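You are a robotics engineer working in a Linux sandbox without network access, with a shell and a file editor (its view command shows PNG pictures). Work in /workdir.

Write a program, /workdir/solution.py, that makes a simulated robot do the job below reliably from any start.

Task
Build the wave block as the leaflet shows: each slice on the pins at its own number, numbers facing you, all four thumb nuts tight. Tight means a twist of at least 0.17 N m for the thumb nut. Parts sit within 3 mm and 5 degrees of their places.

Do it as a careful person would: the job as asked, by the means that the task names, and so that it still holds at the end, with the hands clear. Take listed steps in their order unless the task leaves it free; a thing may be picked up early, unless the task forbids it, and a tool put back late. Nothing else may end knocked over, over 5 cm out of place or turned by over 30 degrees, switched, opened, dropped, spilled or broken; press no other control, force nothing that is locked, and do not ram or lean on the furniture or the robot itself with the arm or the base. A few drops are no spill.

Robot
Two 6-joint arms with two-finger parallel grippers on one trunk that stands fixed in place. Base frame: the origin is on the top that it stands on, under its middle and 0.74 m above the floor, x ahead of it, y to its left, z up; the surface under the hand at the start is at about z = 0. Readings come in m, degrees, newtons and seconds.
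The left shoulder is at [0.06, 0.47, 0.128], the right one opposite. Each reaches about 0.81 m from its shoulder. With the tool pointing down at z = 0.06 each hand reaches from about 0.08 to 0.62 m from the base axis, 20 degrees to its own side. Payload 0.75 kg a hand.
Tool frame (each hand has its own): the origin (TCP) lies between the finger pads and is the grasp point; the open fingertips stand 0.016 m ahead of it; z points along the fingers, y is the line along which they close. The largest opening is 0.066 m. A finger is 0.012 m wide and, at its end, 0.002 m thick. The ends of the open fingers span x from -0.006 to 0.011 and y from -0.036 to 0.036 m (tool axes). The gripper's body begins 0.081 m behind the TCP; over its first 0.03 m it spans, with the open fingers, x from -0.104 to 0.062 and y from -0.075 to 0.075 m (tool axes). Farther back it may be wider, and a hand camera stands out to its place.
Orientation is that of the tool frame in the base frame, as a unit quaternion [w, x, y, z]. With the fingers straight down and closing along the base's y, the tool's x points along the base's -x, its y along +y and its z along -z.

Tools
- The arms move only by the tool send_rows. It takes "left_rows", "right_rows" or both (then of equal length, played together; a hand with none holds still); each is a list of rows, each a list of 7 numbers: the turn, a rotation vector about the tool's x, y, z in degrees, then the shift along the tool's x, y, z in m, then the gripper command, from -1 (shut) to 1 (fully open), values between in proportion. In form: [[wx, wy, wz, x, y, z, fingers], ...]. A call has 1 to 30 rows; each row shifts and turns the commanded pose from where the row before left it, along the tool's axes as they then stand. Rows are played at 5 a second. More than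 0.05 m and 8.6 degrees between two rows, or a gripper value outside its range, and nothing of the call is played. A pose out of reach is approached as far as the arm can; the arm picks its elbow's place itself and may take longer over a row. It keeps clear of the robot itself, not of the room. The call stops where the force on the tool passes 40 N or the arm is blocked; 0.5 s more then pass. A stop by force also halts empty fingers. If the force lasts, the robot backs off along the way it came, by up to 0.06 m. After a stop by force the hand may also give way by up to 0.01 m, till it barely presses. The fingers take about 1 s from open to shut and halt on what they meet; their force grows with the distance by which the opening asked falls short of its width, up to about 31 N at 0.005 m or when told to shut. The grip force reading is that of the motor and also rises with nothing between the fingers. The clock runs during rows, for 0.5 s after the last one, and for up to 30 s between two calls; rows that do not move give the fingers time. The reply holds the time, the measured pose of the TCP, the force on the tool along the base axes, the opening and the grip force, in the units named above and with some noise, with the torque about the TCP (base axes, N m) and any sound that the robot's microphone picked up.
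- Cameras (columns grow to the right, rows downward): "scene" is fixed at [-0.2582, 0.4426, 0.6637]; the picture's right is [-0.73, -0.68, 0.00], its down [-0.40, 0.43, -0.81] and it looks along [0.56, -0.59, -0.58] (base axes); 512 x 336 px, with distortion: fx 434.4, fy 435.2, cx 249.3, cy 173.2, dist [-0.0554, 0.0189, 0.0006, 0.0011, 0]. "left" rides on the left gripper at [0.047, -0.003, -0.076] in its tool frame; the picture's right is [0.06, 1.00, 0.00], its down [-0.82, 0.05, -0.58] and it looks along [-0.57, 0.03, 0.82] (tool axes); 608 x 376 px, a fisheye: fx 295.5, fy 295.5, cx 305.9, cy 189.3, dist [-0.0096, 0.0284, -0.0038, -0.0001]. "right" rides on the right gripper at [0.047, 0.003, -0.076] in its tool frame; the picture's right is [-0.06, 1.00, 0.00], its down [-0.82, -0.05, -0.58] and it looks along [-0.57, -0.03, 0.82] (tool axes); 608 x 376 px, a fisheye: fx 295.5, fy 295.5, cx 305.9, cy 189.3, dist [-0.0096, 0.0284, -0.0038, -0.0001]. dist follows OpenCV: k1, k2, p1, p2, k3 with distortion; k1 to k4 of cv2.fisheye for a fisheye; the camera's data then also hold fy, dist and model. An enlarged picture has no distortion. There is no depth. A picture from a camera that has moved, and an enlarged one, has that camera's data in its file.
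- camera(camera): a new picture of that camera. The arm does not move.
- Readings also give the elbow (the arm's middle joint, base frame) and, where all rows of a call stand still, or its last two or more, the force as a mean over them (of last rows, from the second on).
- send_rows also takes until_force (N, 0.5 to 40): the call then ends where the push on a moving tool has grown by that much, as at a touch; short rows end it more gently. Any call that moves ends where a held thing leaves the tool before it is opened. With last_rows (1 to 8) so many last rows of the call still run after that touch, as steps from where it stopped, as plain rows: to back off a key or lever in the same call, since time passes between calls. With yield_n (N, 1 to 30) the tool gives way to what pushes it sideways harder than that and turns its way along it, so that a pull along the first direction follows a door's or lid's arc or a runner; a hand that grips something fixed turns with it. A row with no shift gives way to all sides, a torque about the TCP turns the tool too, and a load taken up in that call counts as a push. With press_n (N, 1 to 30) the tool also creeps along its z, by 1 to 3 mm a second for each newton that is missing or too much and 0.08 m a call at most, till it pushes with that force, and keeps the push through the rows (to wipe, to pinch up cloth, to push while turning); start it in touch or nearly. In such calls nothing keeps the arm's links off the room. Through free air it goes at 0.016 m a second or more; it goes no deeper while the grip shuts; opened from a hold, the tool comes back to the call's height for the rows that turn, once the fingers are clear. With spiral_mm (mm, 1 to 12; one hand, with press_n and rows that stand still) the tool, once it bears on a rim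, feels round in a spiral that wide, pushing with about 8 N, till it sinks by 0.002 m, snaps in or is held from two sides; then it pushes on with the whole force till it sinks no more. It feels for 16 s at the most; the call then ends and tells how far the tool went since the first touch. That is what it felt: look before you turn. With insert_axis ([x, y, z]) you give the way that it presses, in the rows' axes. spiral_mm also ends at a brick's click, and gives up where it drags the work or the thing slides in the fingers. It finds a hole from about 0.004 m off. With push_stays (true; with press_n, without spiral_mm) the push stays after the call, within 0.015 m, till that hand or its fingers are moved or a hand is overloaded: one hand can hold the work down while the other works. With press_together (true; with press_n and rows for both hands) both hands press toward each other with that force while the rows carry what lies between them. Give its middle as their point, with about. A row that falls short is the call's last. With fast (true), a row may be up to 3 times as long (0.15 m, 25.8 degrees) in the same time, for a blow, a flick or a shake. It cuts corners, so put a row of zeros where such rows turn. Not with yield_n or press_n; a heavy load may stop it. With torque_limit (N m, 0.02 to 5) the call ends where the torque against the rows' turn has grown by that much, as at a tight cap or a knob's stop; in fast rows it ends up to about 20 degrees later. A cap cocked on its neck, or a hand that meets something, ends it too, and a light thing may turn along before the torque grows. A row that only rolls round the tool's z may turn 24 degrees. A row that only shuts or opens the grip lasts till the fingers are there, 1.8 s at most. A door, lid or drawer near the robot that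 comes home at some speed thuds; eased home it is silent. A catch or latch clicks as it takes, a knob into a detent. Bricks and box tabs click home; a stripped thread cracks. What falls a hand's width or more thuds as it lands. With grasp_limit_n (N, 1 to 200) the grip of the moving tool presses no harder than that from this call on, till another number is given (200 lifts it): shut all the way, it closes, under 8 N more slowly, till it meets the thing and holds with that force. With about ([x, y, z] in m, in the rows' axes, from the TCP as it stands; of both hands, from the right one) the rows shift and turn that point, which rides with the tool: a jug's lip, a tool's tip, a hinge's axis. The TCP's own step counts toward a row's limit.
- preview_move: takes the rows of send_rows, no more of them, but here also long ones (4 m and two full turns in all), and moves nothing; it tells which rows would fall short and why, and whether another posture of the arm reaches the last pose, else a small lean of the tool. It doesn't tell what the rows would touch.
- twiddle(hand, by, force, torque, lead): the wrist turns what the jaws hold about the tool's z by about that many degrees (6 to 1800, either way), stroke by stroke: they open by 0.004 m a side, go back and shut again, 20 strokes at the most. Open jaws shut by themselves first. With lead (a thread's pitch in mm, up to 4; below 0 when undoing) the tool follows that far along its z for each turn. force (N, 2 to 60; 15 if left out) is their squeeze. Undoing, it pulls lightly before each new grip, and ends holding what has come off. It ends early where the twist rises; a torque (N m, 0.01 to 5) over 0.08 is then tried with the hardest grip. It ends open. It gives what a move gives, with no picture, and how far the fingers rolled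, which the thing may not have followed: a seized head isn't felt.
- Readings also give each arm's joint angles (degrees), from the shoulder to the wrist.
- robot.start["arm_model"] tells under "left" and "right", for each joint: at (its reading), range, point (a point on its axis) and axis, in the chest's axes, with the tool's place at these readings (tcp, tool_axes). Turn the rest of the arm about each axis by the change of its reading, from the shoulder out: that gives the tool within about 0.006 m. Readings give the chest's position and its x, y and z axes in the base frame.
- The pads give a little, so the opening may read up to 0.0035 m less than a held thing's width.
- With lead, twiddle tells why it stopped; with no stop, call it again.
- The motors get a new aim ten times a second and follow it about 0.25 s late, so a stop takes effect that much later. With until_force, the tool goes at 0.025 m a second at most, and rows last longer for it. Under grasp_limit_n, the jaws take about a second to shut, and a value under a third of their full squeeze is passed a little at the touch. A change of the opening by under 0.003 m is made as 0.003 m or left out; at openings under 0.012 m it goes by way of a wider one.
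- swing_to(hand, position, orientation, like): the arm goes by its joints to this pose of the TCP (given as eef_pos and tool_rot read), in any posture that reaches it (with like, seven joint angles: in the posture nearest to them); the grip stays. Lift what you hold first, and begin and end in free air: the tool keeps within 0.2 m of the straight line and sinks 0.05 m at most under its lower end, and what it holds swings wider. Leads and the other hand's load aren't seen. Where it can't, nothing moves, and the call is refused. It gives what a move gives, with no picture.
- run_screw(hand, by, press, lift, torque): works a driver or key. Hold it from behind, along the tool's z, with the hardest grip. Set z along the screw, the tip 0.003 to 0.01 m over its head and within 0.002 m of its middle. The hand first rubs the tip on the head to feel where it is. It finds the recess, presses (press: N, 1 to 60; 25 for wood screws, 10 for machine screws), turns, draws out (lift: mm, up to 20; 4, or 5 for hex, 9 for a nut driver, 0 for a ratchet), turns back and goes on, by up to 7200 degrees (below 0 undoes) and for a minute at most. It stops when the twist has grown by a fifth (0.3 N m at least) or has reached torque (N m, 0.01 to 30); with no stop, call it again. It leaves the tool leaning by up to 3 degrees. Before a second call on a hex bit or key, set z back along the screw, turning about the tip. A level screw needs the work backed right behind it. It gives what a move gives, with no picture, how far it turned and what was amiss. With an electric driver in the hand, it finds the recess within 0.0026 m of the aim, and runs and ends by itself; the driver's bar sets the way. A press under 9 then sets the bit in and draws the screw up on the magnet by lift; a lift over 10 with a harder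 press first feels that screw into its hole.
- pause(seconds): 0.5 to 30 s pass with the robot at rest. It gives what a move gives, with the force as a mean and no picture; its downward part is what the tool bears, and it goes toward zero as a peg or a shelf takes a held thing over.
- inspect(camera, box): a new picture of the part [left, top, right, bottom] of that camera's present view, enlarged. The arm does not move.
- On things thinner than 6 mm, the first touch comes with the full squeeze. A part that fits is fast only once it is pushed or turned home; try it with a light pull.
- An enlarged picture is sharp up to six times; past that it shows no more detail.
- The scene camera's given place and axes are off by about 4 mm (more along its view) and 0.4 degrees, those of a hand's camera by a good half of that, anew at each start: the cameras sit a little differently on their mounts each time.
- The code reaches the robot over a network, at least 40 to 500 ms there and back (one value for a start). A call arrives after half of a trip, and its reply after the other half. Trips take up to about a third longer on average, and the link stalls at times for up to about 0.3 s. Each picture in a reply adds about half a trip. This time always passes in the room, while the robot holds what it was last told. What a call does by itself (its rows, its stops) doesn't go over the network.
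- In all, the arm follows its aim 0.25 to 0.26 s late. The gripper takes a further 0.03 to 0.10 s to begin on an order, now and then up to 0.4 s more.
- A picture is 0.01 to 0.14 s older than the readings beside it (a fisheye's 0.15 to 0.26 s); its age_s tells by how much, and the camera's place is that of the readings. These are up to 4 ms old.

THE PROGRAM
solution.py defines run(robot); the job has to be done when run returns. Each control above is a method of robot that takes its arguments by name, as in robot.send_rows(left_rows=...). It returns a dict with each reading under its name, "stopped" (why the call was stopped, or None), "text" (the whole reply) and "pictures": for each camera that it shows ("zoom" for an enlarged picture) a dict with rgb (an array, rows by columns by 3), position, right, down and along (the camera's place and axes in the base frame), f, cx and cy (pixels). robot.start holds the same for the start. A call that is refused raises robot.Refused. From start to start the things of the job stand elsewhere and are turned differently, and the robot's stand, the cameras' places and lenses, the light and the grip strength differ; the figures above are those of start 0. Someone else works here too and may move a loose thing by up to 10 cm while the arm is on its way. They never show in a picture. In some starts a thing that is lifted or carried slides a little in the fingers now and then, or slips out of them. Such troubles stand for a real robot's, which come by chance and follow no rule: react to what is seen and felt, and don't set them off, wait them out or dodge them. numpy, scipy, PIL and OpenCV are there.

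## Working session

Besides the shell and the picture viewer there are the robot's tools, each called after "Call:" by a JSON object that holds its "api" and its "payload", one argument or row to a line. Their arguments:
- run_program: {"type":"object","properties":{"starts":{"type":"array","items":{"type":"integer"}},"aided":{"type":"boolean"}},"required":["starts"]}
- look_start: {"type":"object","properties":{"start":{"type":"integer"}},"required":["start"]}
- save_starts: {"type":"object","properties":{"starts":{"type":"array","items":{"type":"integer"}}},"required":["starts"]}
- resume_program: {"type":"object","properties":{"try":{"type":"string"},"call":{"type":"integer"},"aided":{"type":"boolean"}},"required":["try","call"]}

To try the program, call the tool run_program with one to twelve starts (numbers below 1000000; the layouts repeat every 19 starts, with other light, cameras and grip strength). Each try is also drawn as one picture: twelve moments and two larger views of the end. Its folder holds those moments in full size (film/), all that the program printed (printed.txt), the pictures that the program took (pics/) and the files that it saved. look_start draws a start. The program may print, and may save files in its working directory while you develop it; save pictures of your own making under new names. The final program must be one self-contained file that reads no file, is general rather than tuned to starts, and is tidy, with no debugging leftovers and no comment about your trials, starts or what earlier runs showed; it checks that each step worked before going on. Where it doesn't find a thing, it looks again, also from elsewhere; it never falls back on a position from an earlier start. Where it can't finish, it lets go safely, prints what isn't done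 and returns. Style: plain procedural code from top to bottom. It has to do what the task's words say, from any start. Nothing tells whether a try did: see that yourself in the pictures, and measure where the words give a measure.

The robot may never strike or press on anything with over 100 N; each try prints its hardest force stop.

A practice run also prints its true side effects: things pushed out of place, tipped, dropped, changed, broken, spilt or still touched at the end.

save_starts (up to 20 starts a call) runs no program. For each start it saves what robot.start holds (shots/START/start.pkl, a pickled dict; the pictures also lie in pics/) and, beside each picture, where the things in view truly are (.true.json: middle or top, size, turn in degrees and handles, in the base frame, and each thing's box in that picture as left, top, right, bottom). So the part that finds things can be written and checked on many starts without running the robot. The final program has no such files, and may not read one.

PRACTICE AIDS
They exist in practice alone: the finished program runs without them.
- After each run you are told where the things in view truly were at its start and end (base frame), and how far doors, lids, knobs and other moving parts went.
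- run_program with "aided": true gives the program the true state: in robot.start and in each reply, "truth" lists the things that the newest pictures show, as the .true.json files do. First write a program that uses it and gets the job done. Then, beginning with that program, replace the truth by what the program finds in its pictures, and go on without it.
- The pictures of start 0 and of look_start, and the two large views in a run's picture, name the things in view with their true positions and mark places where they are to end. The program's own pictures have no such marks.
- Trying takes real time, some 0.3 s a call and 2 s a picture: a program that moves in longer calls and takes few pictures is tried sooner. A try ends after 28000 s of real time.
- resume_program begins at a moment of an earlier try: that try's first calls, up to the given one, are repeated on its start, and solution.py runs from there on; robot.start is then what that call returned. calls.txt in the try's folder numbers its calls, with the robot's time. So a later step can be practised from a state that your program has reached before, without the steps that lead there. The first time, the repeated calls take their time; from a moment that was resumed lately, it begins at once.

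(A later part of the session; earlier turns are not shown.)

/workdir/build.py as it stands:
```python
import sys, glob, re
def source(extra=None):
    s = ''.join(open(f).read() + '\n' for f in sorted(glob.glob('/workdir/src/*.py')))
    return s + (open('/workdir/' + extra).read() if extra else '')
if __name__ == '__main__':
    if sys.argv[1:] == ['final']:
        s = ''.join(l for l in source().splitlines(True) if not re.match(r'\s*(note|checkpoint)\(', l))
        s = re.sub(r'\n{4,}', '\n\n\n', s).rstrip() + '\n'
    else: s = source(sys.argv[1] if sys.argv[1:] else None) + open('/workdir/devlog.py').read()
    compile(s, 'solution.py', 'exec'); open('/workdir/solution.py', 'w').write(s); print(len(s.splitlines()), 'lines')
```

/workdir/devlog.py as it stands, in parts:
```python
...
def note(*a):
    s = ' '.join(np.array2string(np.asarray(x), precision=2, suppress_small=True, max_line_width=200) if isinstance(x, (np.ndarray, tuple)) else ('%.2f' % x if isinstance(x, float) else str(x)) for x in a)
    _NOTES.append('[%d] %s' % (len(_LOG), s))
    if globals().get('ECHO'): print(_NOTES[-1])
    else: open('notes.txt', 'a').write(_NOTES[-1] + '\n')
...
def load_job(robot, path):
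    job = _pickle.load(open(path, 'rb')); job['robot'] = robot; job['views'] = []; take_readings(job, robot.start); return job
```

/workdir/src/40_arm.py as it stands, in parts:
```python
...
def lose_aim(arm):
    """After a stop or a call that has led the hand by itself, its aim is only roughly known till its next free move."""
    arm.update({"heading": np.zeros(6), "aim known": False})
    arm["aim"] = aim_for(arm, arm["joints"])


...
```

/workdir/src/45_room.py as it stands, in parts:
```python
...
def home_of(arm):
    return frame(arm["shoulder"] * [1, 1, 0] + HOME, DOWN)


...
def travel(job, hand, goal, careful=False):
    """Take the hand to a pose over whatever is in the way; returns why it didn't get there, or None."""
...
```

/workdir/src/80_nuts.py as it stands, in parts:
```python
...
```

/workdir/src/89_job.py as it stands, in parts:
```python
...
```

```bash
sub('src/70_plan.py','''{"grasps": chosen, "goal": way[-1], "way": "slide", "slack": slack}''','''{"part": part, "grasps": chosen, "goal": way[-1], "way": "slide", "slack": slack}''')
between('src/70_plan.py','def goals_of(',None,'''def goals_of(job, kind, index):
    """The poses in the room at which a part sits on its place."""
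    return [job["plate"] @ seat_of(kind, index) @ upright(0, 0, 0, yaw) for yaw in ([0, 180] if kind == "spacer" else [0])]


def parts_for(job, kind, index):
    """The loose parts that fit a place, the handiest first."""
    parts = loose_parts(job, kind)
    if kind == "slice" or not parts:
        return [part for part in parts if part["number"] == index + 1]
    seats = [goals_of(job, kind, later)[0][:2, 3] for later in range(index, KIT[kind])][:len(parts)]
    first = linear_sum_assignment([[np.sum((part["pose"][:2, 3] - seat) ** 2) for part in parts] for seat in seats])[1][0]
    return parts[first:] + parts[:first]


def plan_next(job, kind, index):
    """The next move toward filling a place; if the part is hemmed in, a neighbour goes first. None if there is none."""
    parts, goals = parts_for(job, kind, index), goals_of(job, kind, index)
    for slack in (PICK_SLACK, TIGHT_SLACK):
        for part in parts:
            plan = plan_move(job, part, goals, slack)
            if plan:
                return plan
    for part in parts:
        plan = plan_slide(job, part, TIGHT_SLACK) if kind == "bar" else None
        if plan:
            return plan
        outline = carry(part["pose"], part["shape"]["skin"])
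        gaps = [(distances(outline, bodies_of([other]), 0.08).min(), other) for other in loose_parts(job) if other is not part]
        for gap, other in sorted(gaps, key=lambda near: near[0]):
            later = goals_of(job, other["kind"], (other["number"] or KIT[other["kind"]]) - 1)
            plan = plan_move(job, other, later, TIGHT_SLACK, direct=False) if gap < 0.06 else None
            if plan:
                return plan
    return None
''')
sub('src/10_geometry.py','def tilt_of(pose):','''def levelled(pose):
    return upright(*pose[:2, 3], 0, yaw_of(pose))


def tilt_of(pose):''')
sub('src/45_room.py','def bodies_of(parts','''def loose_parts(job, kind=None):
    return [part for part in resting(job) if part["kind"] in KIT and part["place"] is None and kind in (None, part["kind"])]


def bodies_of(parts''')
E
rm src/80_bars.py
cat > src/75_handle.py <<'E'


# ---------------------------------------------------------------- taking and setting down

def lookout(job, arm, tool):
    """A clear pose behind a grasp from which the camera sees what the fingers will meet, or None."""
    skin, bodies = hand_skin(job, FULL_GAP), bodies_of(resting(job))
    for back in (0.03, 0.0, 0.06):
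        for height in np.arange(max(0.04 - back, 0.0), 0.2, 0.01):
            path = way_up(arm, tool, tool[2, 3] - back * tool[2, 2] + height, back)
            if path and clearances(job, [tool_at(arm, path[-1])], skin, bodies)[0][0] > TRAVEL_ROOM + 0.001:
                return tool_at(arm, path[-1])
    return None


def refit(job, view, part):
    """Fit a loose part anew; returns how well the view bears it out, or None if it shows too little of it."""
    blockers = bodies_of(job["parts"] + job["fixtures"], part)
    guess = levelled(part["pose"])
    whole = len(visible_edges(dict(view, clear=np.ones_like(view["clear"])), part["shape"], guess, ())[0])
    fit = fit_pose([view], part["shape"], guess, spread((4, 4, 1), (0.2, 0.2, 3)), blockers, (9, 6, 4, 2.5, 1.5, 1.5))
    note('  refit', name_of(part), (fit['pose'][:3,3]-guess[:3,3])*1000, yaw_of(inverse(guess)@fit['pose']), fit['support'], fit['count'], whole)
    if fit["count"] < max(25, (0.2 if part["kind"] == "bar" else 0.35) * whole):
        return None
    if fit["support"] > SEEN:
        part["pose"] = fit["pose"]
    return fit["support"]


def is_misread(job, view, part):
    """Whether this view shows another number on a slice, or shows it the other way round."""
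    scores = number_scores(job, view, part["pose"], bodies_of(resting(job), part))
    note('  number', part['number'], scores[part['number'] - 1, 0], 'best', int(scores.argmax()) // 2 + 1, int(scores.argmax()) % 2, np.sort(scores.ravel())[-2:])
    return scores.max() > max(0.6, scores[part["number"] - 1, 0] + 0.15)


def observe(job, hand, focus):
    """Look at a part and the loose ones around it; returns whether it is there as it was thought to be."""
    view = look(job, hand)
    clear_clutter(job, [view])
    for part in loose_parts(job):
        if part is not focus and apart(part["pose"], focus["pose"])[0] < 0.12:
            support = refit(job, view, part)
            part["doubtful"] |= support is not None and support < 0.6 * GONE
    support = refit(job, view, focus)
    focus["doubtful"] = support is None or support <= SEEN
    if focus["number"] and not focus["doubtful"] and is_misread(job, view, focus):
        focus["doubtful"] = focus["misread"] = True
    return not focus["doubtful"]


def reach_for(job, part, grasps, slack):
    """Bring the open fingers round a part, looking on the way; returns its pose as each hand sees it, or None."""
    arms, seen = job["arms"], {}
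    for hand, grasp in grasps.items():
        arms[hand]["grip"] = grip_for(opening_for(grasp, slack) + 0.02)
        above = lookout(job, arms[hand], part["pose"] @ grasp["pose"])
        if above is None or travel(job, hand, above) or not observe(job, hand, part):
            return None
        seen[hand] = part["pose"]
    for hand, grasp in grasps.items():
        arms[hand]["grip"], part["pose"] = grip_for(opening_for(grasp, slack)), seen[hand]
        if travel(job, hand, seen[hand] @ grasp["pose"], careful=True):
            return None
        support = refit(job, look(job, hand), part)
        part["doubtful"] = support is not None and support < GONE
        if part["doubtful"] or apart(seen[hand] @ grasp["pose"], part["pose"] @ grasp["pose"])[0] > 0.008:
            return None
        seen[hand] = part["pose"]
    settle(job, {hand: seen[hand] @ grasp["pose"] for hand, grasp in grasps.items()}, 0.0015, 0.7, 3)
    return seen


def is_holding(arm):
    return arm["grasp"]["width"] - 0.006 < arm["gap"] < arm["grasp"]["width"] + 0.002


def pick(job, part, grasps, slack):
    """Take the part with each hand that has a grasp; returns whether all of them hold it."""
    if len(grasps) == 1:
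        make_way_for(job, *grasps)
    seen = reach_for(job, part, grasps, slack)
    if not seen:
        return False
    set_gap(job, grasps, 0.0)
    for hand, grasp in grasps.items():
        slip = step_of(inverse(job["arms"][hand]["pose"]) @ seen[hand] @ grasp["pose"])
        job["arms"][hand].update(held=part, grasp=grasp, hold=pose_of(slip * [1, 0, 1, 0, 1, 0]) @ inverse(grasp["pose"]))
        note('gripped', name_of(part), hand, job['arms'][hand]['gap']*1000, grasp['width']*1000, slip/spread(1,1))
    if not all(is_holding(job["arms"][hand]) for hand in grasps):
        let_go(job, grasps, slack)
        part["doubtful"] = True
    return not part["doubtful"]


def let_go(job, hands, slack):
    for hand in hands:
        job["arms"][hand]["held"] = None
        gap = opening_for(job["arms"][hand]["grasp"], slack)
    set_gap(job, hands, gap)


def held_pose(arm):
    return arm["pose"] @ arm["hold"]


def check_hold(job, hand, view):
    """Fit the held part in a view of its hand, as it may have slid between the pads; returns whether it was seen."""
    arm = job["arms"][hand]
    pads = carry(inverse(arm["hold"]), PAD)
    shape, closing = shape_about(arm["held"]["shape"], pads), np.abs(arm["hold"][1, :3])
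    sigma, blockers = spread(3.0 - 1.5 * closing, 0.7 + 2.3 * closing), bodies_of(resting(job))
    slides = [(0, 0, 0)] + [(x, z, angle) for z in (0, 0.007) for x in (0, -0.005, 0.005) for angle in (0, -7, 7)][1:]
    best = {"support": 0.0}
    for x, z, angle in slides:
        slid = frame(PAD + [x, 0, z], turn("y", angle)) @ frame(-PAD) @ arm["hold"] @ frame(pads)
        fit = fit_pose([view], shape, view["tool"] @ slid, sigma, blockers, (10, 8, 6, 4, 2.5, 1.5, 1.5))
        if fit["support"] > best["support"] + 0.04:
            best = fit
        if best["support"] > 0.6:
            break
    note('  hold', *([step_of(inverse(view['tool'] @ arm['hold'] @ frame(pads)) @ best['pose'])/spread(1,1), best['support'], best['count'], (x, z, angle)] if 'pose' in best else ['unseen']))
    if best["support"] < SEEN:
        return False
    arm["hold"] = inverse(view["tool"]) @ best["pose"] @ frame(-pads)
    arm["held"]["pose"] = held_pose(arm)
    return True


def carry_to(job, hands, goal, careful):
    """Take what one hand or both hold to a pose, over whatever is in the way; returns why not, or None."""
    arms = [job["arms"][hand] for hand in hands]
    if len(arms) == 1:
        return travel(job, arms[0]["hand"], goal @ inverse(arms[0]["hold"]), careful)
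    start = blend(held_pose(arms[0]), held_pose(arms[1]), 0.5)
    way = bar_way(job, arms[0]["held"], start, goal, bodies_of(resting(job)))
    paths = {arm["hand"]: [joints_for(arm, pose @ inverse(start) @ arm["pose"], -3.0) for pose in way or ()] for arm in arms}
    if not way or any(joints is None for path in paths.values() for joints in path):
        return "no clear way"
    return play(job, paths, still=1)


def lead(job, goals, height, pace=0.006, **options):
    """Take what the hands hold straight to this height over its goal as each hand knows it."""
    return glide(job, {hand: raised(goal, height) @ inverse(job["arms"][hand]["hold"]) for hand, goal in goals.items()},
                 pace, **options)


def height_over(arm, goal):
    """How high the held part is over its goal, at the place where this hand grips it."""
    return arm["pose"][2, 3] - (goal @ inverse(arm["hold"]))[2, 3]


def put_down(job, hands, spot):
    """Set what the hands hold on the table; returns whether it got there."""
    part, goals = job["arms"][hands[0]]["held"], dict.fromkeys(hands, spot)
    if carry_to(job, hands, raised(spot, 0.018), False):
        return False
    for hand in hands:
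        check_hold(job, hand, look(job, hand))
    if lead(job, goals, 0.007, still=1) or lead(job, goals, -0.002, 0.004, free=False):
        return False
    note('put', name_of(part), (part['pose'][:3,3]-spot[:3,3])*1000, job['arms'][hands[0]]['force'])
    let_go(job, hands, PICK_SLACK)
    part["pose"] = levelled(part["pose"])
    return True


def slide(job, hands, spot):
    """Slide what the hands hold over the table to a spot; returns whether it got there."""
    part = job["arms"][hands[0]]["held"]
    stop = lead(job, dict.fromkeys(hands, spot), 0.0, 0.005, free=False)
    let_go(job, hands, TIGHT_SLACK)
    part["pose"] = levelled(part["pose"])
    return not stop


# ---------------------------------------------------------------- seating

def work_shape(job):
    """The plate with the slices, spacers and bars that sit on it, as one shape."""
    shape = dict(job["shapes"]["plate"])
    for part in job["parts"]:
        if part["place"] is not None and part["kind"] != "nut":
            own, place = part["shape"], part["place"]
            shape["points"] = np.vstack([shape["points"], carry(place, own["points"][::2])])
            shape["tangents"] = np.vstack([shape["tangents"], own["tangents"][::2] @ place[:3, :3].T])
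            shape["solids"] = shape["solids"] + [solid_of(carry(place, solid["corners"])) for solid in own["solids"]]
    return shape


def local_plate(job, view):
    """The plate's pose as this view shows it, which takes out the arm's errors at this place."""
    blockers = bodies_of([part for part in job["parts"] if part["place"] is None or part["kind"] == "nut"])
    fit = fit_pose([view], work_shape(job), job["plate"], spread((3, 3, 1.5), 0.3), blockers, (8, 6, 4, 2.5, 1.5, 1.5))
    note('  plate', step_of(inverse(job['plate'])@fit['pose'])/spread(1,1), fit['support'], fit['count'])
    return fit["pose"] if fit["support"] > 0.4 else job["plate"]


def meet_pins(job, hands, place):
    """Sight the held part and its place, and lower it till it bears on its pins or has entered them.

    Returns the pose at which it will sit as each hand sees it, or None if the hands were stopped.
    """
    goals, entry = {}, ENTRY[job["arms"][hands[0]]["held"]["kind"]]
    for hand in hands:
        view = look(job, hand)
        check_hold(job, hand, view)
        goals[hand] = local_plate(job, view) @ place
    for height in (0.007, 0.003):
        if lead(job, goals, entry + height, still=1):
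            return None
        note('  off', *[step_of(inverse(goals[h] @ inverse(job['arms'][h]['hold']) @ frame(PAD)) @ job['arms'][h]['pose'] @ frame(PAD))/spread(1,1) for h in hands])
    stop = lead(job, goals, entry - 0.0055, 0.003, free=False)
    note('  enter', *[(1000 * (height_over(job['arms'][h], goals[h]) - entry), *job['arms'][h]['force']) for h in hands])
    return None if stop else goals


def feel_down(job, hand, force, width):
    """Press down and feel round in a spiral this wide (m) till what the hand holds sinks onto its pins."""
    arm = job["arms"][hand]
    reply = job["robot"].send_rows(**{hand + "_rows": [[0.0] * 6 + [arm["grip"]]] * 3}, press_n=force,
                                   spiral_mm=1000 * width, insert_axis=[float(value) for value in -arm["aim"][2, :3]])
    note('  spiral', reply['t'], reply['text'][reply['text'].find('tool went'):][:75].replace('\n',' '))
    take_readings(job, reply)
    lose_aim(arm)


def lower_onto(job, hands, place):
    """Lower the held slice, spacer or bar onto its pins or studs; returns whether it is seen to be down."""
    arms, goals = [job["arms"][hand] for hand in hands], meet_pins(job, hands, place)
    if not goals:
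        return False
    entered = ENTRY[arms[0]["held"]["kind"]] - 0.0025
    for arm in arms:
        if height_over(arm, goals[arm["hand"]]) > entered:
            feel_down(job, arm["hand"], *((8, 0.004) if len(arms) == 1 else (6, 0.003)))
    if not all(height_over(arm, goals[arm["hand"]]) < entered and is_holding(arm) for arm in arms):
        return False
    below = {arm["hand"]: raised(held_pose(arm), -height_over(arm, goals[arm["hand"]])) for arm in arms}
    lead(job, below, -0.003, 0.005, free=False)
    note('  down', *[(1000 * height_over(job['arms'][h], goals[h]), *job['arms'][h]['force']) for h in hands])
    for hand in hands:
        check_hold(job, hand, look(job, hand))
    return all(height_over(arm, goals[arm["hand"]]) < 0.005 and is_holding(arm) for arm in arms)


def lift_off(job, hands, place):
    """Raise the held part straight off its pins for another go; returns whether the hands still have it."""
    arms = [job["arms"][hand] for hand in hands]
    if not all(is_holding(arm) for arm in arms):
        return False
    height = (job["plate"] @ place)[2, 3] + ENTRY[arms[0]["held"]["kind"]] + 0.012
    return not lead(job, {arm["hand"]: raised(held_pose(arm), -held_pose(arm)[2, 3]) for arm in arms}, height, still=1)


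def is_seated(job, view, part):
    """Whether the view shows the part all the way down on its place; None if it shows too little of it."""
    goal = local_plate(job, view) @ part["place"]
    fit = fit_pose([view], part["shape"], goal, spread(2, 2), bodies_of(job["parts"] + job["fixtures"], part))
    note('  seated', name_of(part), step_of(inverse(goal) @ fit['pose'])/spread(1,1), fit['support'], fit['count'])
    shift, angle = apart(goal, fit["pose"])
    return None if fit["count"] < 20 else fit["support"] > 0.4 and shift < 0.0025 and angle < 4


def seat(job, hands, place):
    """Put the held slice, spacer or bar on its place in the plate's frame; returns whether it sits there."""
    part = job["arms"][hands[0]]["held"]
    if carry_to(job, hands, over_seat(job, part, job["plate"] @ place), True):
        return False
    for _ in range(4):
        if lower_onto(job, hands, place):
            break
        if not lift_off(job, hands, place):
            return False
    else:
        return False
    let_go(job, hands, SEAT_SLACK)
    part["pose"], part["place"] = job["plate"] @ place, place
    for hand in hands:
        rise(job, hand, 0.06)
    part["doubtful"] = not all([is_seated(job, look(job, hand), part) for hand in hands])
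    return True
E
cat > src/80_nuts.py <<'E'


# ---------------------------------------------------------------- the thumb nuts

def start_thread(job, hand, place, stroke, feel):
    """Set the held nut on its stud and give it a first turn; returns its seat's middle if a pull shows that it holds."""
    arm, goals = job["arms"][hand], meet_pins(job, [hand], place)
    if not goals:
        return None
    if feel or height_over(arm, goals[hand]) > ENTRY["nut"] - 0.0005:
        feel_down(job, hand, 6, 0.003)
        lead(job, {hand: held_pose(arm)}, -0.002, 0.003, free=False)
    before = held_pose(arm)
    if roll(job, hand, stroke, 0.0, 12) or not is_holding(arm):
        return None
    after = held_pose(arm)
    lead(job, {hand: after}, 0.006, 0.003, free=False)
    check_hold(job, hand, look(job, hand))
    note('  pulled', (held_pose(arm)[:3,3]-after[:3,3])*1000, (after[:3,3]-before[:3,3])*1000, (after[:3,3]-goals[hand][:3,3])*1000, arm['force'], arm['gap'])
    if held_pose(arm)[2, 3] > after[2, 3] + 0.0025 or not is_holding(arm):
        return None
    return np.append((before + after)[:2, 3] / 2, goals[hand][2, 3])


def wind_back(job, hand, tool):
    """Open the fingers and bring them back to the start of the stroke, centred on the nut."""
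    arm = job["arms"][hand]
    joints = joints_for(arm, tool, -5.0)
    roll(job, hand, joints[5] - arm["joints"][5], NUT_GAP, 24)
    if apart(arm["pose"], tool)[0] > 0.003 or not arm["aim known"]:
        settle(job, {hand: tool}, 0.0015, 1.0, 2)
        play(job, {hand: [joints, joints]})
    elif apart(arm["pose"], tool)[0] > 0.0016:
        play(job, {hand: [joints, joints]})
    note('  back', (arm['pose'][:3,3]-tool[:3,3])*1000, arm['joints'][5]-joints[5])


def try_twist(job, hand):
    """Grip the nut and turn it on in small steps till it is firm or the pads slip; returns the twist that it bore."""
    arm, twists, borne = job["arms"][hand], [0.0, 0.0], 0.0
    for _ in range(13):
        if roll(job, hand, 4, 0.0, 4) or not is_holding(arm):
            break
        twists.append(arm["torque"][2])
        borne = max(borne, min(twists[-3:]), FIRM * (min(twists[-2:]) > FIRM))
        note('   twist', arm['joints'][5], arm['torque'], arm['force'], arm['gap']*1000, arm['pose'][:3,3]*1000)
        if borne >= FIRM or borne > TIGHT and twists[-1] < borne - 0.08:
            break
    return borne


def tighten(job, nut, snug):
    """Turn a nut on its thread, stroke by stroke, till it is tight; returns whether it is."""
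    hand, tool, stroke = nut["turning"]
    arm, misses, nut["tight"] = job["arms"][hand], 0, False
    for _ in range(3600 // stroke):
        wind_back(job, hand, tool)
        if snug:
            twist = try_twist(job, hand)
            nut["tight"], snug = twist > TIGHT, twist > SNUG
        else:
            snug = bool(roll(job, hand, stroke, 0.0, 12, torque_limit=SNUG))
            note('  stroke', arm['joints'][5], arm['gap']*1000, (arm['pose'][:3,3]-tool[:3,3])*1000, arm['torque'][2])
        misses = 0 if is_holding(arm) else misses + 1
        if nut["tight"] or misses == 3:
            break
    wind_back(job, hand, tool @ frame(rotation=turn("z", stroke / 2)))
    rise(job, hand, 0.06)
    nut["doubtful"] = not is_seated(job, look(job, hand), nut)
    return nut["tight"]


def screw_on(job, hand, place):
    """Put the held nut on its stud and tighten it; returns whether it has taken its thread."""
    arm = job["arms"][hand]
    nut = arm["held"]
    _, tool, stroke = plan_strokes(job, arm, job["plate"] @ place, bodies_of(resting(job)))
    if not stroke:
        return False
    place = frame(place[:3, 3], turn("z", yaw_of(inverse(job["plate"]) @ tool @ arm["hold"])))
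    note('nut', hand, 'stroke', stroke, joints_for(arm, tool))
    if carry_to(job, [hand], over_seat(job, nut, job["plate"] @ place), True):
        return False
    for attempt in range(3):
        middle = start_thread(job, hand, place, stroke, attempt > 0)
        if middle is not None:
            break
        if not lift_off(job, [hand], place) or lead(job, {hand: job["plate"] @ place}, ENTRY["nut"] + 0.012, still=1):
            return False
    else:
        return False
    arm["held"] = None
    nut.update(pose=job["plate"] @ place, place=place, turning=(hand, frame(middle + [0, 0, NUT_TOOL_HEIGHT], tool[:3, :3]), stroke))
    checkpoint(job, 'threaded')
    tighten(job, nut, False)
    return True


def go_over(job, nut):
    """Come back to a nut that is on its stud and try it once more, as its neighbours may have eased it."""
    hand, tool, stroke = nut["turning"]
    arm, middle = job["arms"][hand], tool @ frame(rotation=turn("z", stroke / 2))
    make_way_for(job, hand)
    arm["grip"] = grip_for(NUT_GAP + 0.004)
    if travel(job, hand, raised(middle, NUT_HEIGHT + 0.004), careful=True):
        return
    settle(job, {hand: raised(middle, NUT_HEIGHT + 0.004)}, 0.0015, 1.0, 3)
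    if not glide(job, {hand: middle}, 0.006, still=1):
        tighten(job, nut, True)
E
python3 - <<'E'
def sub(path, old, new):
    s=open(path).read(); assert s.count(old)==1, (path, old, s.count(old)); open(path,'w').write(s.replace(old,new))
sub('/workdir/src/60_find.py','''"place": None, "doubtful": False}''','''"place": None, "doubtful": False, "misread": False}''')
sub('/workdir/src/85_recover.py','''            if support > 0.6:
''','''            if support > 0.55 and not part["misread"]:
''')
open('/workdir/src/85_recover.py','a').write('''

def find_missing(job, kinds):
    """Look closely at unexplained things, and then all over the table, till no part of these kinds is missing."""
    _, _, sizes, middles = cv2.connectedComponentsWithStats(np.uint8(job["standing"] > 0))
    patches = [middle[::-1] * CLUTTER_CELL + (WORK_AREA[0], WORK_AREA[2])
               for size, middle in zip(sizes[1:, cv2.CC_STAT_AREA], middles[1:]) if size < 600]
    patches = sorted(patches, key=lambda point: np.linalg.norm(point - job["plate"][:2, 3]))[:6]
    note('missing', {k: lacking(job['parts'], k) for k in kinds}, np.array(patches))
    for point in patches + [np.array([x, y]) for x in (0.42, 0.18) for y in (-0.44, -0.22, 0.0, 0.2)]:
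        if not any(lacking(job["parts"], kind) for kind in kinds):
            return
        search_again(job, point)


def clear_doubts(job):
    """Look again at each loose part that wasn't where it was thought to be."""
    for part in loose_parts(job):
        if part["doubtful"] and any(part is other for other in job["parts"]):
            search_again(job, part["pose"][:2, 3])
''')
open('/workdir/src/89_job.py','a').write('''

def give_back(job, plan, origin):
    """After a move has failed, set the part back on the table, or note that it has left the fingers."""
    part, hands = plan["part"], list(plan["grasps"])
    arms = [job["arms"][hand] for hand in hands]
    note('FAILED', name_of(part), [(arm['gap'], arm['pose'][:3,3].round(3).tolist()) for arm in arms])
    checkpoint(job, 'failed')
    for _ in range(3):
        set_gap(job, hands, 0.0)
        if not all(is_holding(arm) for arm in arms):
            break
        if put_down(job, hands, origin):
            return
    note('LOST', name_of(part), part['pose'][:3,3], [look(job, h) and 0 for h in hands], job['robot'].camera(camera='scene') and 0)
    let_go(job, hands, PICK_SLACK)
    part["pose"], part["doubtful"] = levelled(part["pose"]), True


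def carry_out(job, plan):
    """Make a planned move; returns whether it worked."""
    part, hands = plan["part"], list(plan["grasps"])
    if not pick(job, part, plan["grasps"], plan["slack"]):
        note('NOT PICKED', name_of(part), part['doubtful'])
        blame(job, plan, part["pose"])
        return False
    origin, place = levelled(part["pose"]), inverse(job["plate"]) @ plan["goal"]
    if plan["way"] == "slide":
        return slide(job, hands, plan["goal"])
    if plan["way"] == "table":
        done = put_down(job, hands, plan["goal"])
    else:
        done = screw_on(job, hands[0], place) if part["kind"] == "nut" else seat(job, hands, place)
    if not done:
        blame(job, plan, plan["goal"])
        give_back(job, plan, origin)
    return done


def blame(job, plan, pose):
    """Note that the plan's grasps have failed on the part at this pose, so that others are preferred from now on."""
    for hand, grasp in plan["grasps"].items():
        job["arms"][hand]["failures"].append(solve_joints(job["arms"][hand], pose @ grasp["pose"]))


def install(job, kind, index):
    """Fill a place on the plate with a part of its kind; returns whether that was done."""
    for _ in range(12):
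        clear_doubts(job)
        if not parts_for(job, kind, index):
            find_missing(job, [kind])
        plan = plan_next(job, kind, index)
        if plan is None:
            return False
        if carry_out(job, plan) and plan["way"] == "seat":
            checkpoint(job, '%s%d' % (kind, index))
            return True
    return False


def build(job):
    """Follow the leaflet; returns the steps that are left undone."""
    steps = [(kind, index) for kind, count in KIT.items() for index in range(count)]
    survey(job)
    find_missing(job, KIT)
    while steps and install(job, *steps[0]):
        steps.pop(0)
    nuts = [part for part in job["parts"] if part["kind"] == "nut" and part["place"] is not None]
    for nut in nuts:
        go_over(job, nut)
    return ([f"{kind} {index + 1} is not on" for kind, index in steps]
            + ["a nut is not tight" for nut in nuts if not nut["tight"]]
            + [f"{name_of(part)} was not seen seated" for part in job["parts"] if part["place"] is not None and part["doubtful"]])


def run(robot):
    job = new_job(robot)
    undone = build(job)
    for hand, arm in job["arms"].items():
        travel(job, hand, home_of(arm))
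    print("Not done: " + "; ".join(undone) + "." if undone else "The wave block is built and its four nuts are tight.")
''')
E
cat > t15.py <<'E'
exec(open('dev.py').read())
def load(s):
    job=pickle.load(open(s if '/' in s else f'runs/006_start{s}/job.pkl','rb')); job['room']=room_bodies(job['arms'])
    for p in job['parts']: p['doubtful']=False
    for a in job['arms'].values(): a['failures']=[]
    return job
if __name__=='__main__':
  for s in sys.argv[1:]:
    job=load(s); print('== start',s); moves=0
    for k in KIT:
      for i in range(KIT[k]):
        if not parts_for(job,k,i): continue
        t=time.time()
        for it in range(5):
            pl=plan_next(job,k,i); moves+=1
            if pl is None: print('NO PLAN'); break
            p=pl['part']
            if pl['way']=='seat':
                h=list(pl['grasps'])[0]; a=job['arms'][h]
                if k=='nut': c,tool,st=plan_strokes(job,a,pl['goal'],bodies_of(resting(job),p)); print('      stroke',st,joints_for(a,tool))
                break
            p['pose']=pl['goal']
        p=pl['part'] if pl else parts_for(job,k,i)[0]; p['pose']=goals_of(job,k,i)[0]; p['place']=seat_of(k,i)
        if time.time()-t>5: print('    time',round(time.time()-t,1))
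    print('moves',moves)
E
python3 build.py; (python3 t15.py 0 1 3 5 > o1.txt 2>&1 & python3 t15.py 8 13 17 18 > o2.txt 2>&1; wait); head -60 o1.txt; grep -h -E "==|moves|NO PLAN|time|slide|Error" o1.txt o2.txt | paste -s; grep -h stroke o1.txt o2.txt | awk '{print $2}' | paste -s
```

```text
2209 lines
== start 0
[0] plan slice 1 [ 0.25 -0.43] cost 0.80 seat [ 0.22 -0.04] [('right', -12, 44)]
[0] plan slice 2 [0.17 0.07] cost 2.95 seat [ 0.22 -0.06] [('right', -12, 44)]
[0] plan slice 3 [ 0.44 -0.5 ] cost 3.22 seat [ 0.22 -0.08] [('right', -12, 44)]
[0] plan slice 4 [0.37 0.14] cost 6.99 table [0.14 0.1 ] [('left', -12, 44)]
[0] plan slice 4 [0.14 0.1 ] cost 2.81 seat [ 0.22 -0.1 ] [('right', -12, 44)]
[0] plan slice 5 [ 0.35 -0.42] cost 2.83 seat [ 0.22 -0.12] [('right', -12, 44)]
[0] plan slice 6 [0.29 0.07] cost 7.37 table [0.14 0.1 ] [('left', -12, 44)]
[0] plan slice 6 [0.14 0.1 ] cost 2.83 seat [ 0.22 -0.14] [('right', -12, 44)]
[0] plan slice 7 [0.45 0.19] cost 7.61 table [0.14 0.1 ] [('left', -12, 44)]
[0] plan slice 7 [0.14 0.1 ] cost 2.85 seat [ 0.22 -0.16] [('right', -12, 44)]
[0] plan slice 8 [ 0.47 -0.43] cost 3.35 seat [ 0.22 -0.18] [('right', -12, 44)]
[0] plan slice 9 [0.28 0.17] cost 7.08 table [0.14 0.1 ] [('left', -12, 44)]
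[0] plan slice 9 [0.14 0.1 ] cost 2.87 seat [ 0.22 -0.19] [('right', -12, 44)]
[0] plan slice 10 [ 0.27 -0.48] cost 3.37 seat [ 0.22 -0.21] [('right', -12, 44)]
[0] plan slice 11 [0.42 0.1 ] cost 7.08 table [0.14 0.1 ] [('left', -12, 44)]
[0] plan slice 11 [0.14 0.1 ] cost 2.90 seat [ 0.22 -0.23] [('right', -12, 44)]
[0] plan slice 12 [ 0.27 -0.39] cost 3.32 seat [ 0.22 -0.25] [('right', -12, 44)]
[0] plan a spacer [ 0.4  -0.06] cost 9.77 seat [0.22 0.  ] [('left', 25, 22)]
[0] plan a spacer [ 0.41 -0.32] cost 6.48 seat [ 0.22 -0.3 ] [('right', 25, 22)]
[0] plan a bar [ 0.31 -0.18] cost 8.86 seat [ 0.19 -0.15] [('left', -12, 14), ('right', 0, 14)]
[0] plan a bar [ 0.36 -0.15] cost 5.77 seat [ 0.25 -0.15] [('left', -12, 14), ('right', 0, 14)]
[0] plan a nut [0.09 0.01] cost 9.01 table [0.12 0.1 ] [('left', 40, 24)]
[0] plan a nut [0.12 0.1 ] cost 0.45 seat [0.19 0.  ] [('left', 0, 24)]
      stroke 135 [-74.76  30.23  78.29   3.52  72.27 -79.12]
[0] plan a nut [ 0.18 -0.46] cost 9.87 table [ 0.32 -0.04] [('right', 25, 24)]
[0] plan a nut [ 0.32 -0.04] cost 1.22 seat [ 0.25 -0.3 ] [('right', 0, 24)]
      stroke 45 [ 42.38  -9.09 133.12  -0.49  55.08 -94.42]
[0] plan a nut [0.2  0.14] cost 0.47 seat [0.25 0.  ] [('left', 0, 24)]
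      stroke 135 [-68.13  34.37  71.14   3.53  75.31 -69.16]
[0] plan a nut [ 0.13 -0.34] cost 2.07 seat [ 0.19 -0.3 ] [('right', 0, 24)]
      stroke 45 [ 53.15 -16.92 140.65  -0.36  55.53 -44.55]
moves 27
== start 1
[0] plan slice 1 [ 0.44 -0.37] cost 0.59 seat [ 0.28 -0.04] [('right', -12, 44)]
[0] plan slice 2 [0.29 0.21] cost 6.63 table [0.16 0.  ] [('left', -12, 44)]
[0] plan slice 2 [0.16 0.  ] cost 2.85 seat [ 0.28 -0.06] [('right', -12, 44)]
[0] plan slice 3 [ 0.56 -0.41] cost 3.24 seat [ 0.28 -0.08] [('right', -12, 44)]
[0] plan slice 4 [0.44 0.19] cost 6.56 table [0.16 0.  ] [('left', -12, 44)]
[0] plan slice 4 [0.16 0.  ] cost 2.87 seat [ 0.28 -0.1 ] [('right', -12, 44)]
[0] plan slice 5 [ 0.34 -0.34] cost 3.43 seat [ 0.28 -0.12] [('right', -12, 44)]
[0] plan slice 6 [0.3  0.11] cost 4.76 seat [ 0.28 -0.13] [('right', -25, 44)]
[0] plan slice 7 [0.62 0.12] cost 12.77 table [0.16 0.  ] [('left', -40, 18)]
[0] plan slice 7 [0.16 0.  ] cost 2.91 seat [ 0.28 -0.15] [('right', -12, 44)]
[0] plan slice 8 [ 0.31 -0.43] cost 3.32 seat [ 0.28 -0.17] [('right', -12, 44)]
[0] plan slice 9 [0.41 0.15] cost 6.60 table [0.16 0.  ] [('left', -12, 44)]
[0] plan slice 9 [0.16 0.  ] cost 2.94 seat [ 0.28 -0.19] [('right', -12, 44)]
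[0] plan slice 10 [ 0.26 -0.51] cost 3.41 seat [ 0.28 -0.21] [('right', -12, 44)]
[0] plan slice 11 [0.44 0.09] cost 6.60 table [0.16 0.  ] [('left', -12, 44)]
[0] plan slice 11 [0.16 0.  ] cost 2.97 seat [ 0.28 -0.23] [('right', -12, 44)]
[0] plan slice 12 [ 0.23 -0.37] cost 3.54 seat [ 0.28 -0.25] [('right', -12, 44)]
[0] plan a spacer [0.47 0.02] cost 7.52 seat [0.28 0.01] [('right', -25, 22)]
[0] plan a spacer [ 0.48 -0.21] cost 6.32 seat [ 0.28 -0.29] [('right', 25, 22)]
[0] plan a bar [ 0.35 -0.1 ] cost 11.56 seat [ 0.25 -0.14] [('left', 0, 14), ('right', -25, 14)]
[0] plan a bar [ 0.4  -0.13] cost 5.98 seat [ 0.31 -0.14] [('left', -12, 14), ('right', 0, 14)]
[0] plan a nut [0.1  0.03] cost 7.11 table [0.16 0.02] [('left', 25, 24)]
[0] plan a nut [0.16 0.02] cost 0.39 seat [0.25 0.01] [('left', 0, 24)]
      stroke 135 [-68.19  32.39  73.99  -0.02  73.68 -73.02]
[0] plan a nut [ 0.18 -0.46] cost 7.05 table [0.16 0.02] [('right', 25, 24)]
[0] plan a nut [0.16 0.02] cost 1.29 seat [ 0.31 -0.29] [('right', 0, 24)]
== start 0	moves 27	== start 1	moves 27	== start 3	    time 5.3	moves 25	== start 5	moves 26	== start 8	    time 5.9	moves 27	== start 13	moves 25	== start 17	moves 23	== start 18	[0] slide 6.65 [array([ 0.03, -0.04]), [('right', 12, np.float64(-0.16142938309201452))]]	moves 26
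135	45	135	45	135	45	135	45	135	45	135	45	135	45	135	45	135	45	135	45	135	45	135	45	135	45	135	45	135	45	135	45
```

```bash
cd /workdir; cat > x7.py <<'E'
def run(robot):
    job=load_job(robot,'/workdir/runs/010_start0/job_bar1_463.pkl')
    for a in job['arms'].values(): a['failures']=[]; lose_aim(a)
    for p in job['parts']: p['misread']=False
    for index in range(4):
        if not install(job,'nut',index): note('GAVE UP'); break
    for nut in job['parts']:
        if nut['kind']=='nut' and nut['place'] is not None: go_over(job,nut); note('tight',nut['tight'])
    for hand, arm in job["arms"].items():
        travel(job, hand, home_of(arm))
E
python3 build.py x7.py
```

```text
2219 lines
```

Call:
{"api": "resume_program", "payload": {
  "try": "010_start0",
  "call": 463
}}

```text
start 0: the program ran to its end; ended at 1192 s after 198 calls; force stops 3, the hardest at 61 N; side effects: none; picture: runs/015_start0/film.png
truly, at the start (base frame, m): contour slice middle [0.249, -0.432, 0.036], turned -83.0 degrees; contour slice middle [0.174, 0.072, 0.039], turned -68.0 degrees; contour slice middle [0.448, -0.496, 0.039], turned -101.0 degrees; contour slice middle [0.372, 0.139, 0.038], turned -89.0 degrees; contour slice middle [0.355, -0.42, 0.035], turned -177.0 degrees; contour slice middle [0.287, 0.071, 0.031], turned 53.0 degrees; contour slice middle [0.451, 0.197, 0.028], turned 111.0 degrees; contour slice middle [0.476, -0.426, 0.029], turned -53.0 degrees; contour slice middle [0.277, 0.174, 0.033], turned -96.0 degrees; contour slice middle [0.275, -0.478, 0.038], turned -93.0 degrees; contour slice middle [0.417, 0.103, 0.043], turned -89.0 degrees; contour slice middle [0.272, -0.385, 0.046], turned -93.0 degrees;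 spacer block middle [0.403, -0.056, 0.008], turned -176.0 degrees; clamp bar middle [0.315, -0.178, 0.008], turned -84.0 degrees; spacer block middle [0.409, -0.319, 0.008], turned -6.0 degrees; clamp bar middle [0.366, -0.149, 0.008], turned -89.0 degrees
truly, at the end (base frame, m): contour slice middle [0.225, -0.041, 0.05], turned -90.0 degrees; contour slice middle [0.225, -0.059, 0.053], turned -90.0 degrees; contour slice middle [0.225, -0.078, 0.053], turned -90.0 degrees; contour slice middle [0.225, -0.097, 0.052], turned -90.0 degrees; contour slice middle [0.225, -0.116, 0.049], turned -90.0 degrees; contour slice middle [0.225, -0.135, 0.045], turned -90.0 degrees; contour slice middle [0.225, -0.154, 0.042], turned -90.0 degrees; contour slice middle [0.225, -0.173, 0.043], turned -90.0 degrees; contour slice middle [0.225, -0.193, 0.047], turned -90.0 degrees; contour slice middle [0.225, -0.212, 0.052], turned -90.0 degrees; contour slice middle [0.225, -0.231, 0.057], turned -90.0 degrees; contour slice middle [0.225, -0.249, 0.06], turned -90.0 degrees; spacer block middle [0.224, 0.006, 0.022], turned 90.0 degrees; clamp bar middle [0.195, -0.146, 0.037], turned -90.0 degrees; spacer block middle [0.224, -0.296, 0.022], turned 90.0 degrees; clamp bar middle [0.256, -0.146, 0.037], turned -90.0 degrees
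calls 198 real 406 cpu 21
```

```bash
cd /workdir; grep -v -E "settle|refit" runs/015_start0/notes.txt | cut -c1-150 | head -120
```

```text
[0] plan a nut [0.09 0.01] cost 9.01 table [0.12 0.1 ] [('left', 40, 24)]
[9] gripped a nut left 22.60 24.00 [-0.01 -0.22 -0.16 -0.21 -0.11  0.23]
[11]   hold [-0.06  0.12 -0.19 -0.11  0.15  0.  ] 0.84 57 [0 0 0]
[13] put a nut [-0.05 -1.37  1.38] [0.5 1.6 8.3]
[14] plan a nut [0.12 0.1 ] cost 0.45 seat [0.19 0.  ] [('left', 0, 24)]
[21] gripped a nut left 22.70 24.00 [-1.07  0.36 -0.83 -0.09  0.03  0.14]
[21] nut left stroke 135 [-74.76  30.27  78.23   3.45  72.35 -79.17]
[24]   hold [ 0.11  0.03  0.5  -0.02 -0.01 -0.  ] 0.78 60 [0 0 0]
[24]   plate [ 0.48  0.76 -0.86  0.24  0.13 -0.03] 0.60 381
[25]   off [ -0.85  -0.74 -16.75   0.42  -0.03   0.13]
[26]   off [ -0.22   0.94 -11.53  -0.16   0.1    0.11]
[27]   enter [-0.43  0.5  -2.5  15.6 ]
[28]   spiral 798.00 tool went since the first touch: [-0.0018, -0.0002, -0.0009] chest position
[32]   hold [ 0.02 -0.99  4.02 -0.29  0.03 -0.01] 0.87 55 [0 0 0]
[32]   pulled [-0.7  -0.83  3.92] [ 2.58  1.08 -3.87] [0.63 0.13 3.  ] [ -1.5   3.  -11.4] 0.02
[35]   hold [-0.19 -1.21 -1.53 -0.67 -0.01  0.  ] 0.74 56 [0 0 0]
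[35]   plate [ 0.56  0.68 -0.52  0.09  0.03 -0.12] 0.58 276
[36]   off [ 0.73 -0.52 -7.38 -0.76  0.02  0.11]
[37]   off [ 0.82 -0.55 -7.36 -0.29  0.23 -0.02]
[38]   enter [ -1.23   4.6  -21.3    0.8 ]
[39]   spiral 832.30 tool went since the first touch: [-0.0003, 0.0, -0.0017] chest position: [-
[43]   hold [ 0.51 -0.14  3.1   1.15  0.26 -0.01] 0.77 58 [0 0 0]
[43]   pulled [ 0.26 -0.17  2.86] [-0.45 -0.   -1.83] [-0.38 -1.23  3.77] [  1.    1.6 -18.7] 0.02
[46]   hold [-0.74 -2.13 -5.61  0.91 -0.04 -0.02] 0.76 57 [0 0 0]
[46]   plate [ 0.39  1.27 -0.68  0.19  0.09  0.03] 0.62 289
[47]   off [ 1.82 -0.42 -9.56 -0.75  0.4   0.11]
[48]   off [ 1.91 -0.43 -9.67 -0.63  0.39  0.21]
[49]   enter [  0.84  -1.1  -13.9    1.8 ]
[50]   spiral 866.60 tool went since the first touch: [-0.0012, -0.0002, -0.0001] chest position
[52] FAILED a nut [(0.0074, [0.204, 0.014, 0.074])]
[52] checkpoint failed
[55] LOST a nut [0.2  0.01 0.05] [0] 0
[62]   again a nut 0.00 0 [0. 0. 0.]
[62]   again a nut 0.79 2 [ 0.08  0.39 -0.91]
[62] search_again [0.2  0.01] 3 []
[62] checkpoint again
[62] plan a nut [ 0.14 -0.34] cost 1.37 seat [0.19 0.  ] [('right', 0, 24)]
[71] gripped a nut right 21.30 24.00 [ 0.09  0.98 -0.54 -0.28 -0.08 -0.24]
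[71] nut right stroke 135 [ 74.54  31.26  75.73  -0.45  72.24 -74.54]
[76]   hold [ 0.37  0.28 -1.64 -0.96  0.73  0.  ] 0.81 55 [0 0 0]
[76]   plate [-0.4   0.29  0.09  0.29  0.01  0.09] 0.52 167
[77]   off [  1.98  -1.11 -22.19   0.56  -0.05   0.28]
[78]   off [  1.41  -1.2  -20.75   1.    -0.17   0.14]
[79]   enter [ 7.61 -0.2  -4.6  20.5 ]
[80]   spiral 928.10 tool went since the first touch: [-0.0031, -0.0044, -0.0004] chest position
[84]   hold [ 0.04  0.01  5.59  1.58 -0.94 -0.01] 0.80 54 [0 0 0]
[84]   pulled [-1.35  2.74 12.59] [-2.23  5.4  -0.64] [-3.97  1.36 14.52] [-1.7 -6.1 -3.6] 0.02
[87]   hold [-0.29 -0.33  0.24 -0.04  0.01  0.  ] 0.79 55 [0 0 0]
[87]   plate [-0.21  0.28 -0.56  0.26  0.1   0.19] 0.48 152
[88]   off [ -5.53   1.52 -20.47   0.1   -0.7   -0.47]
[89]   off [ -4.94   0.89 -20.23   0.46  -0.67  -0.1 ]
[90] stopped: stopped in row 6 (right hand): the force on the tool passed its limit at 43 N (the readings are from after the stop); the commanded pose
[90]   enter [11.85  0.3   1.1   4.2 ]
[93]   hold [-0.09 -0.22  0.93 -0.18 -0.06  0.  ] 0.84 54 [0 0 0]
[93]   plate [-0.27  0.71 -0.19  0.13  0.01  0.44] 0.50 153
[94]   off [ -0.62  -0.49 -21.13   0.55  -0.33   0.04]
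[95]   off [ -0.68  -0.46 -21.23   0.69  -0.25   0.04]
[96]   enter [12.68 -2.8  -6.8  34.5 ]
[97]   spiral 962.20 tool went since the first touch: [0.0061, -0.0058, -0.0002] chest position:
[101]   hold [ 0.07  0.03  0.45  0.92  0.07 -0.  ] 0.76 54 [0 0 0]
[101]   pulled [-3.26 -3.43  3.55] [-11.91   2.73  -0.58] [-5.94 -1.7  20.43] [-0.9 -4.2 -4. ] 0.02
[103] FAILED a nut [(0.0213, [0.199, -0.0, 0.081])]
[103] checkpoint failed
[106]   hold [-0.35 -0.89  2.55  7.48 -4.47  0.05] 0.62 53 [ 0  0 -7]
[108] put a nut [-2.78  4.63  3.42] [-14.4  -4.   17.3]
[109] plan a nut [ 0.13 -0.34] cost 0.96 seat [0.19 0.  ] [('right', 0, 24)]
[117] gripped a nut right 21.30 24.00 [-0.21  0.17  0.82 -0.1   0.29  0.15]
[117] nut right stroke 135 [ 74.54  31.26  75.73  -0.45  72.24 -74.54]
[124]   hold [-0.61 -0.65 -0.12 -6.76  3.79  0.01] 0.71 57 [0 0 7]
[124]   plate [-0.39  0.42 -0.54  0.12  0.18  0.43] 0.50 161
[125]   off [ -1.08  -1.46 -23.76   1.06   0.08   0.45]
[126]   off [ -1.78  -1.87 -22.43   1.28  -0.35   0.1 ]
[127]   enter [10.25  0.4  -4.5  23.4 ]
[128]   spiral 1025.60 tool went since the first touch: [-0.0003, -0.0002, -0.0003] chest position
[132]   hold [ 1.05  1.14  3.62  8.46 -5.09 -0.03] 0.71 55 [-0.01  0.   -7.  ]
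[132]   pulled [ 4.98 -4.7   3.19] [-3.83 -1.19 -1.19] [-3.   -0.76 17.37] [ 1.   3.3 -0.6] 0.02
[135]   hold [-0.46 -0.42  0.81  3.09 -1.11  0.01] 0.61 56 [0 0 0]
[135]   plate [-0.42 -0.56 -0.22 -0.21  0.08  0.12] 0.56 163
[136]   off [ 13.53   0.2  -18.68  -0.49   0.87   0.08]
[137]   off [ 11.42  -0.08 -14.7    0.04   0.73   0.83]
[138]   enter [ -0.33   6.9  -11.1   27.6 ]
[139]   spiral 1060.30 tool went since the first touch: [0.0015, -0.005, 0.0002] chest position: [
[143]   hold [-4.   -7.66  4.87  8.54 -3.62  0.12] 0.37 50 [0.01 0.01 7.  ]
[143]   pulled [-12.36   2.27   3.49] [-15.79   5.42  -5.17] [-8.19 -3.11  2.93] [-0.9 -5.  -3.5] 0.02
[146]   hold [-4.21 -7.88  4.68  7.12 -3.71  0.07] 0.39 51 [0.01 0.01 7.  ]
[146]   plate [-0.16 -0.5  -0.24 -0.31  0.04 -0.  ] 0.47 157
[147]   off [ -0.53   0.22 -18.16  -0.15   0.05  -0.28]
[148]   off [ -0.5    0.3  -17.8    0.38  -0.21  -0.26]
[149]   enter [ 9.07 -3.    3.2  28.7 ]
[150]   spiral 1094.40 tool went since the first touch: [0.0109, -0.001, -0.0002] chest position: 
[154]   hold [ 0.54 -1.05 -1.9  -7.85  3.91 -0.02] 0.31 52 [0.01 0.01 7.  ]
[154]   pulled [ 3.63 -3.67  1.85] [ 8.72 -4.2   1.82] [17.25 -4.92 19.16] [-0.9 -2.9 -3.8] 0.02
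[154] checkpoint threaded
[158]   back [ 0.59 -1.65 -3.83] -0.12
[159] stopped: stopped in row 13 (right hand): the torque grew by the amount asked; the commanded pose is now the measured one
[159]   stroke 42.10 0.00 [10.35 -6.74 -3.52] -0.04
[163]   back [-0.1  -0.17 -2.38] 0.19
[166]   back [-1.4  -0.66 -1.77] 0.21
[167]   stroke 58.29 0.00 [10.9  -3.66  0.83] 0.03
[168] stopped: stopped in row 4 (right hand): the force on the tool passed its limit at 61 N (the readings are from after the stop); the commanded pos
[169] stopped: stopped in row 5 (right hand): the force on the tool passed its limit at 54 N (the readings are from after the stop); the commanded pos
[170]   back [18.85 -0.57  4.84] 0.51
[172]   plate [-1.21 -0.07  2.14  0.14  0.26  0.07] 0.57 123
[172]   seated a nut [ 1.07  0.67  2.57  1.54 -0.62  0.49] 0.59 76
[172] checkpoint nut0
[172] plan a nut [ 0.18 -0.46] cost 9.65 table [ 0.32 -0.04] [('right', 25, 24)]
[180] NOT PICKED a nut False
[180] plan a nut [ 0.18 -0.45] cost 12.91 table [ 0.32 -0.04] [('right', 25, 24)]
[181] NOT PICKED a nut False
[181] plan a nut [ 0.18 -0.45] cost 15.91 table [ 0.32 -0.04] [('right', 25, 24)]
[182] NOT PICKED a nut False
[182] plan a nut [ 0.18 -0.45] cost 18.01 table [0.14 0.08] [('right', 40, 24)]
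[183] NOT PICKED a nut False
[183] plan a nut [ 0.18 -0.45] cost 18.91 table [ 0.32 -0.04] [('right', 25, 24)]
[184] NOT PICKED a nut False
[184] plan a nut [ 0.18 -0.45] cost 21.01 table [0.14 0.08] [('right', 40, 24)]
[185] NOT PICKED a nut False
[185] plan a nut [ 0.18 -0.45] cost 21.91 table [ 0.32 -0.04] [('right', 25, 24)]
[186] NOT PICKED a nut False
[186] plan a nut [ 0.18 -0.45] cost 24.01 table [0.14 0.08] [('right', 40, 24)]
```

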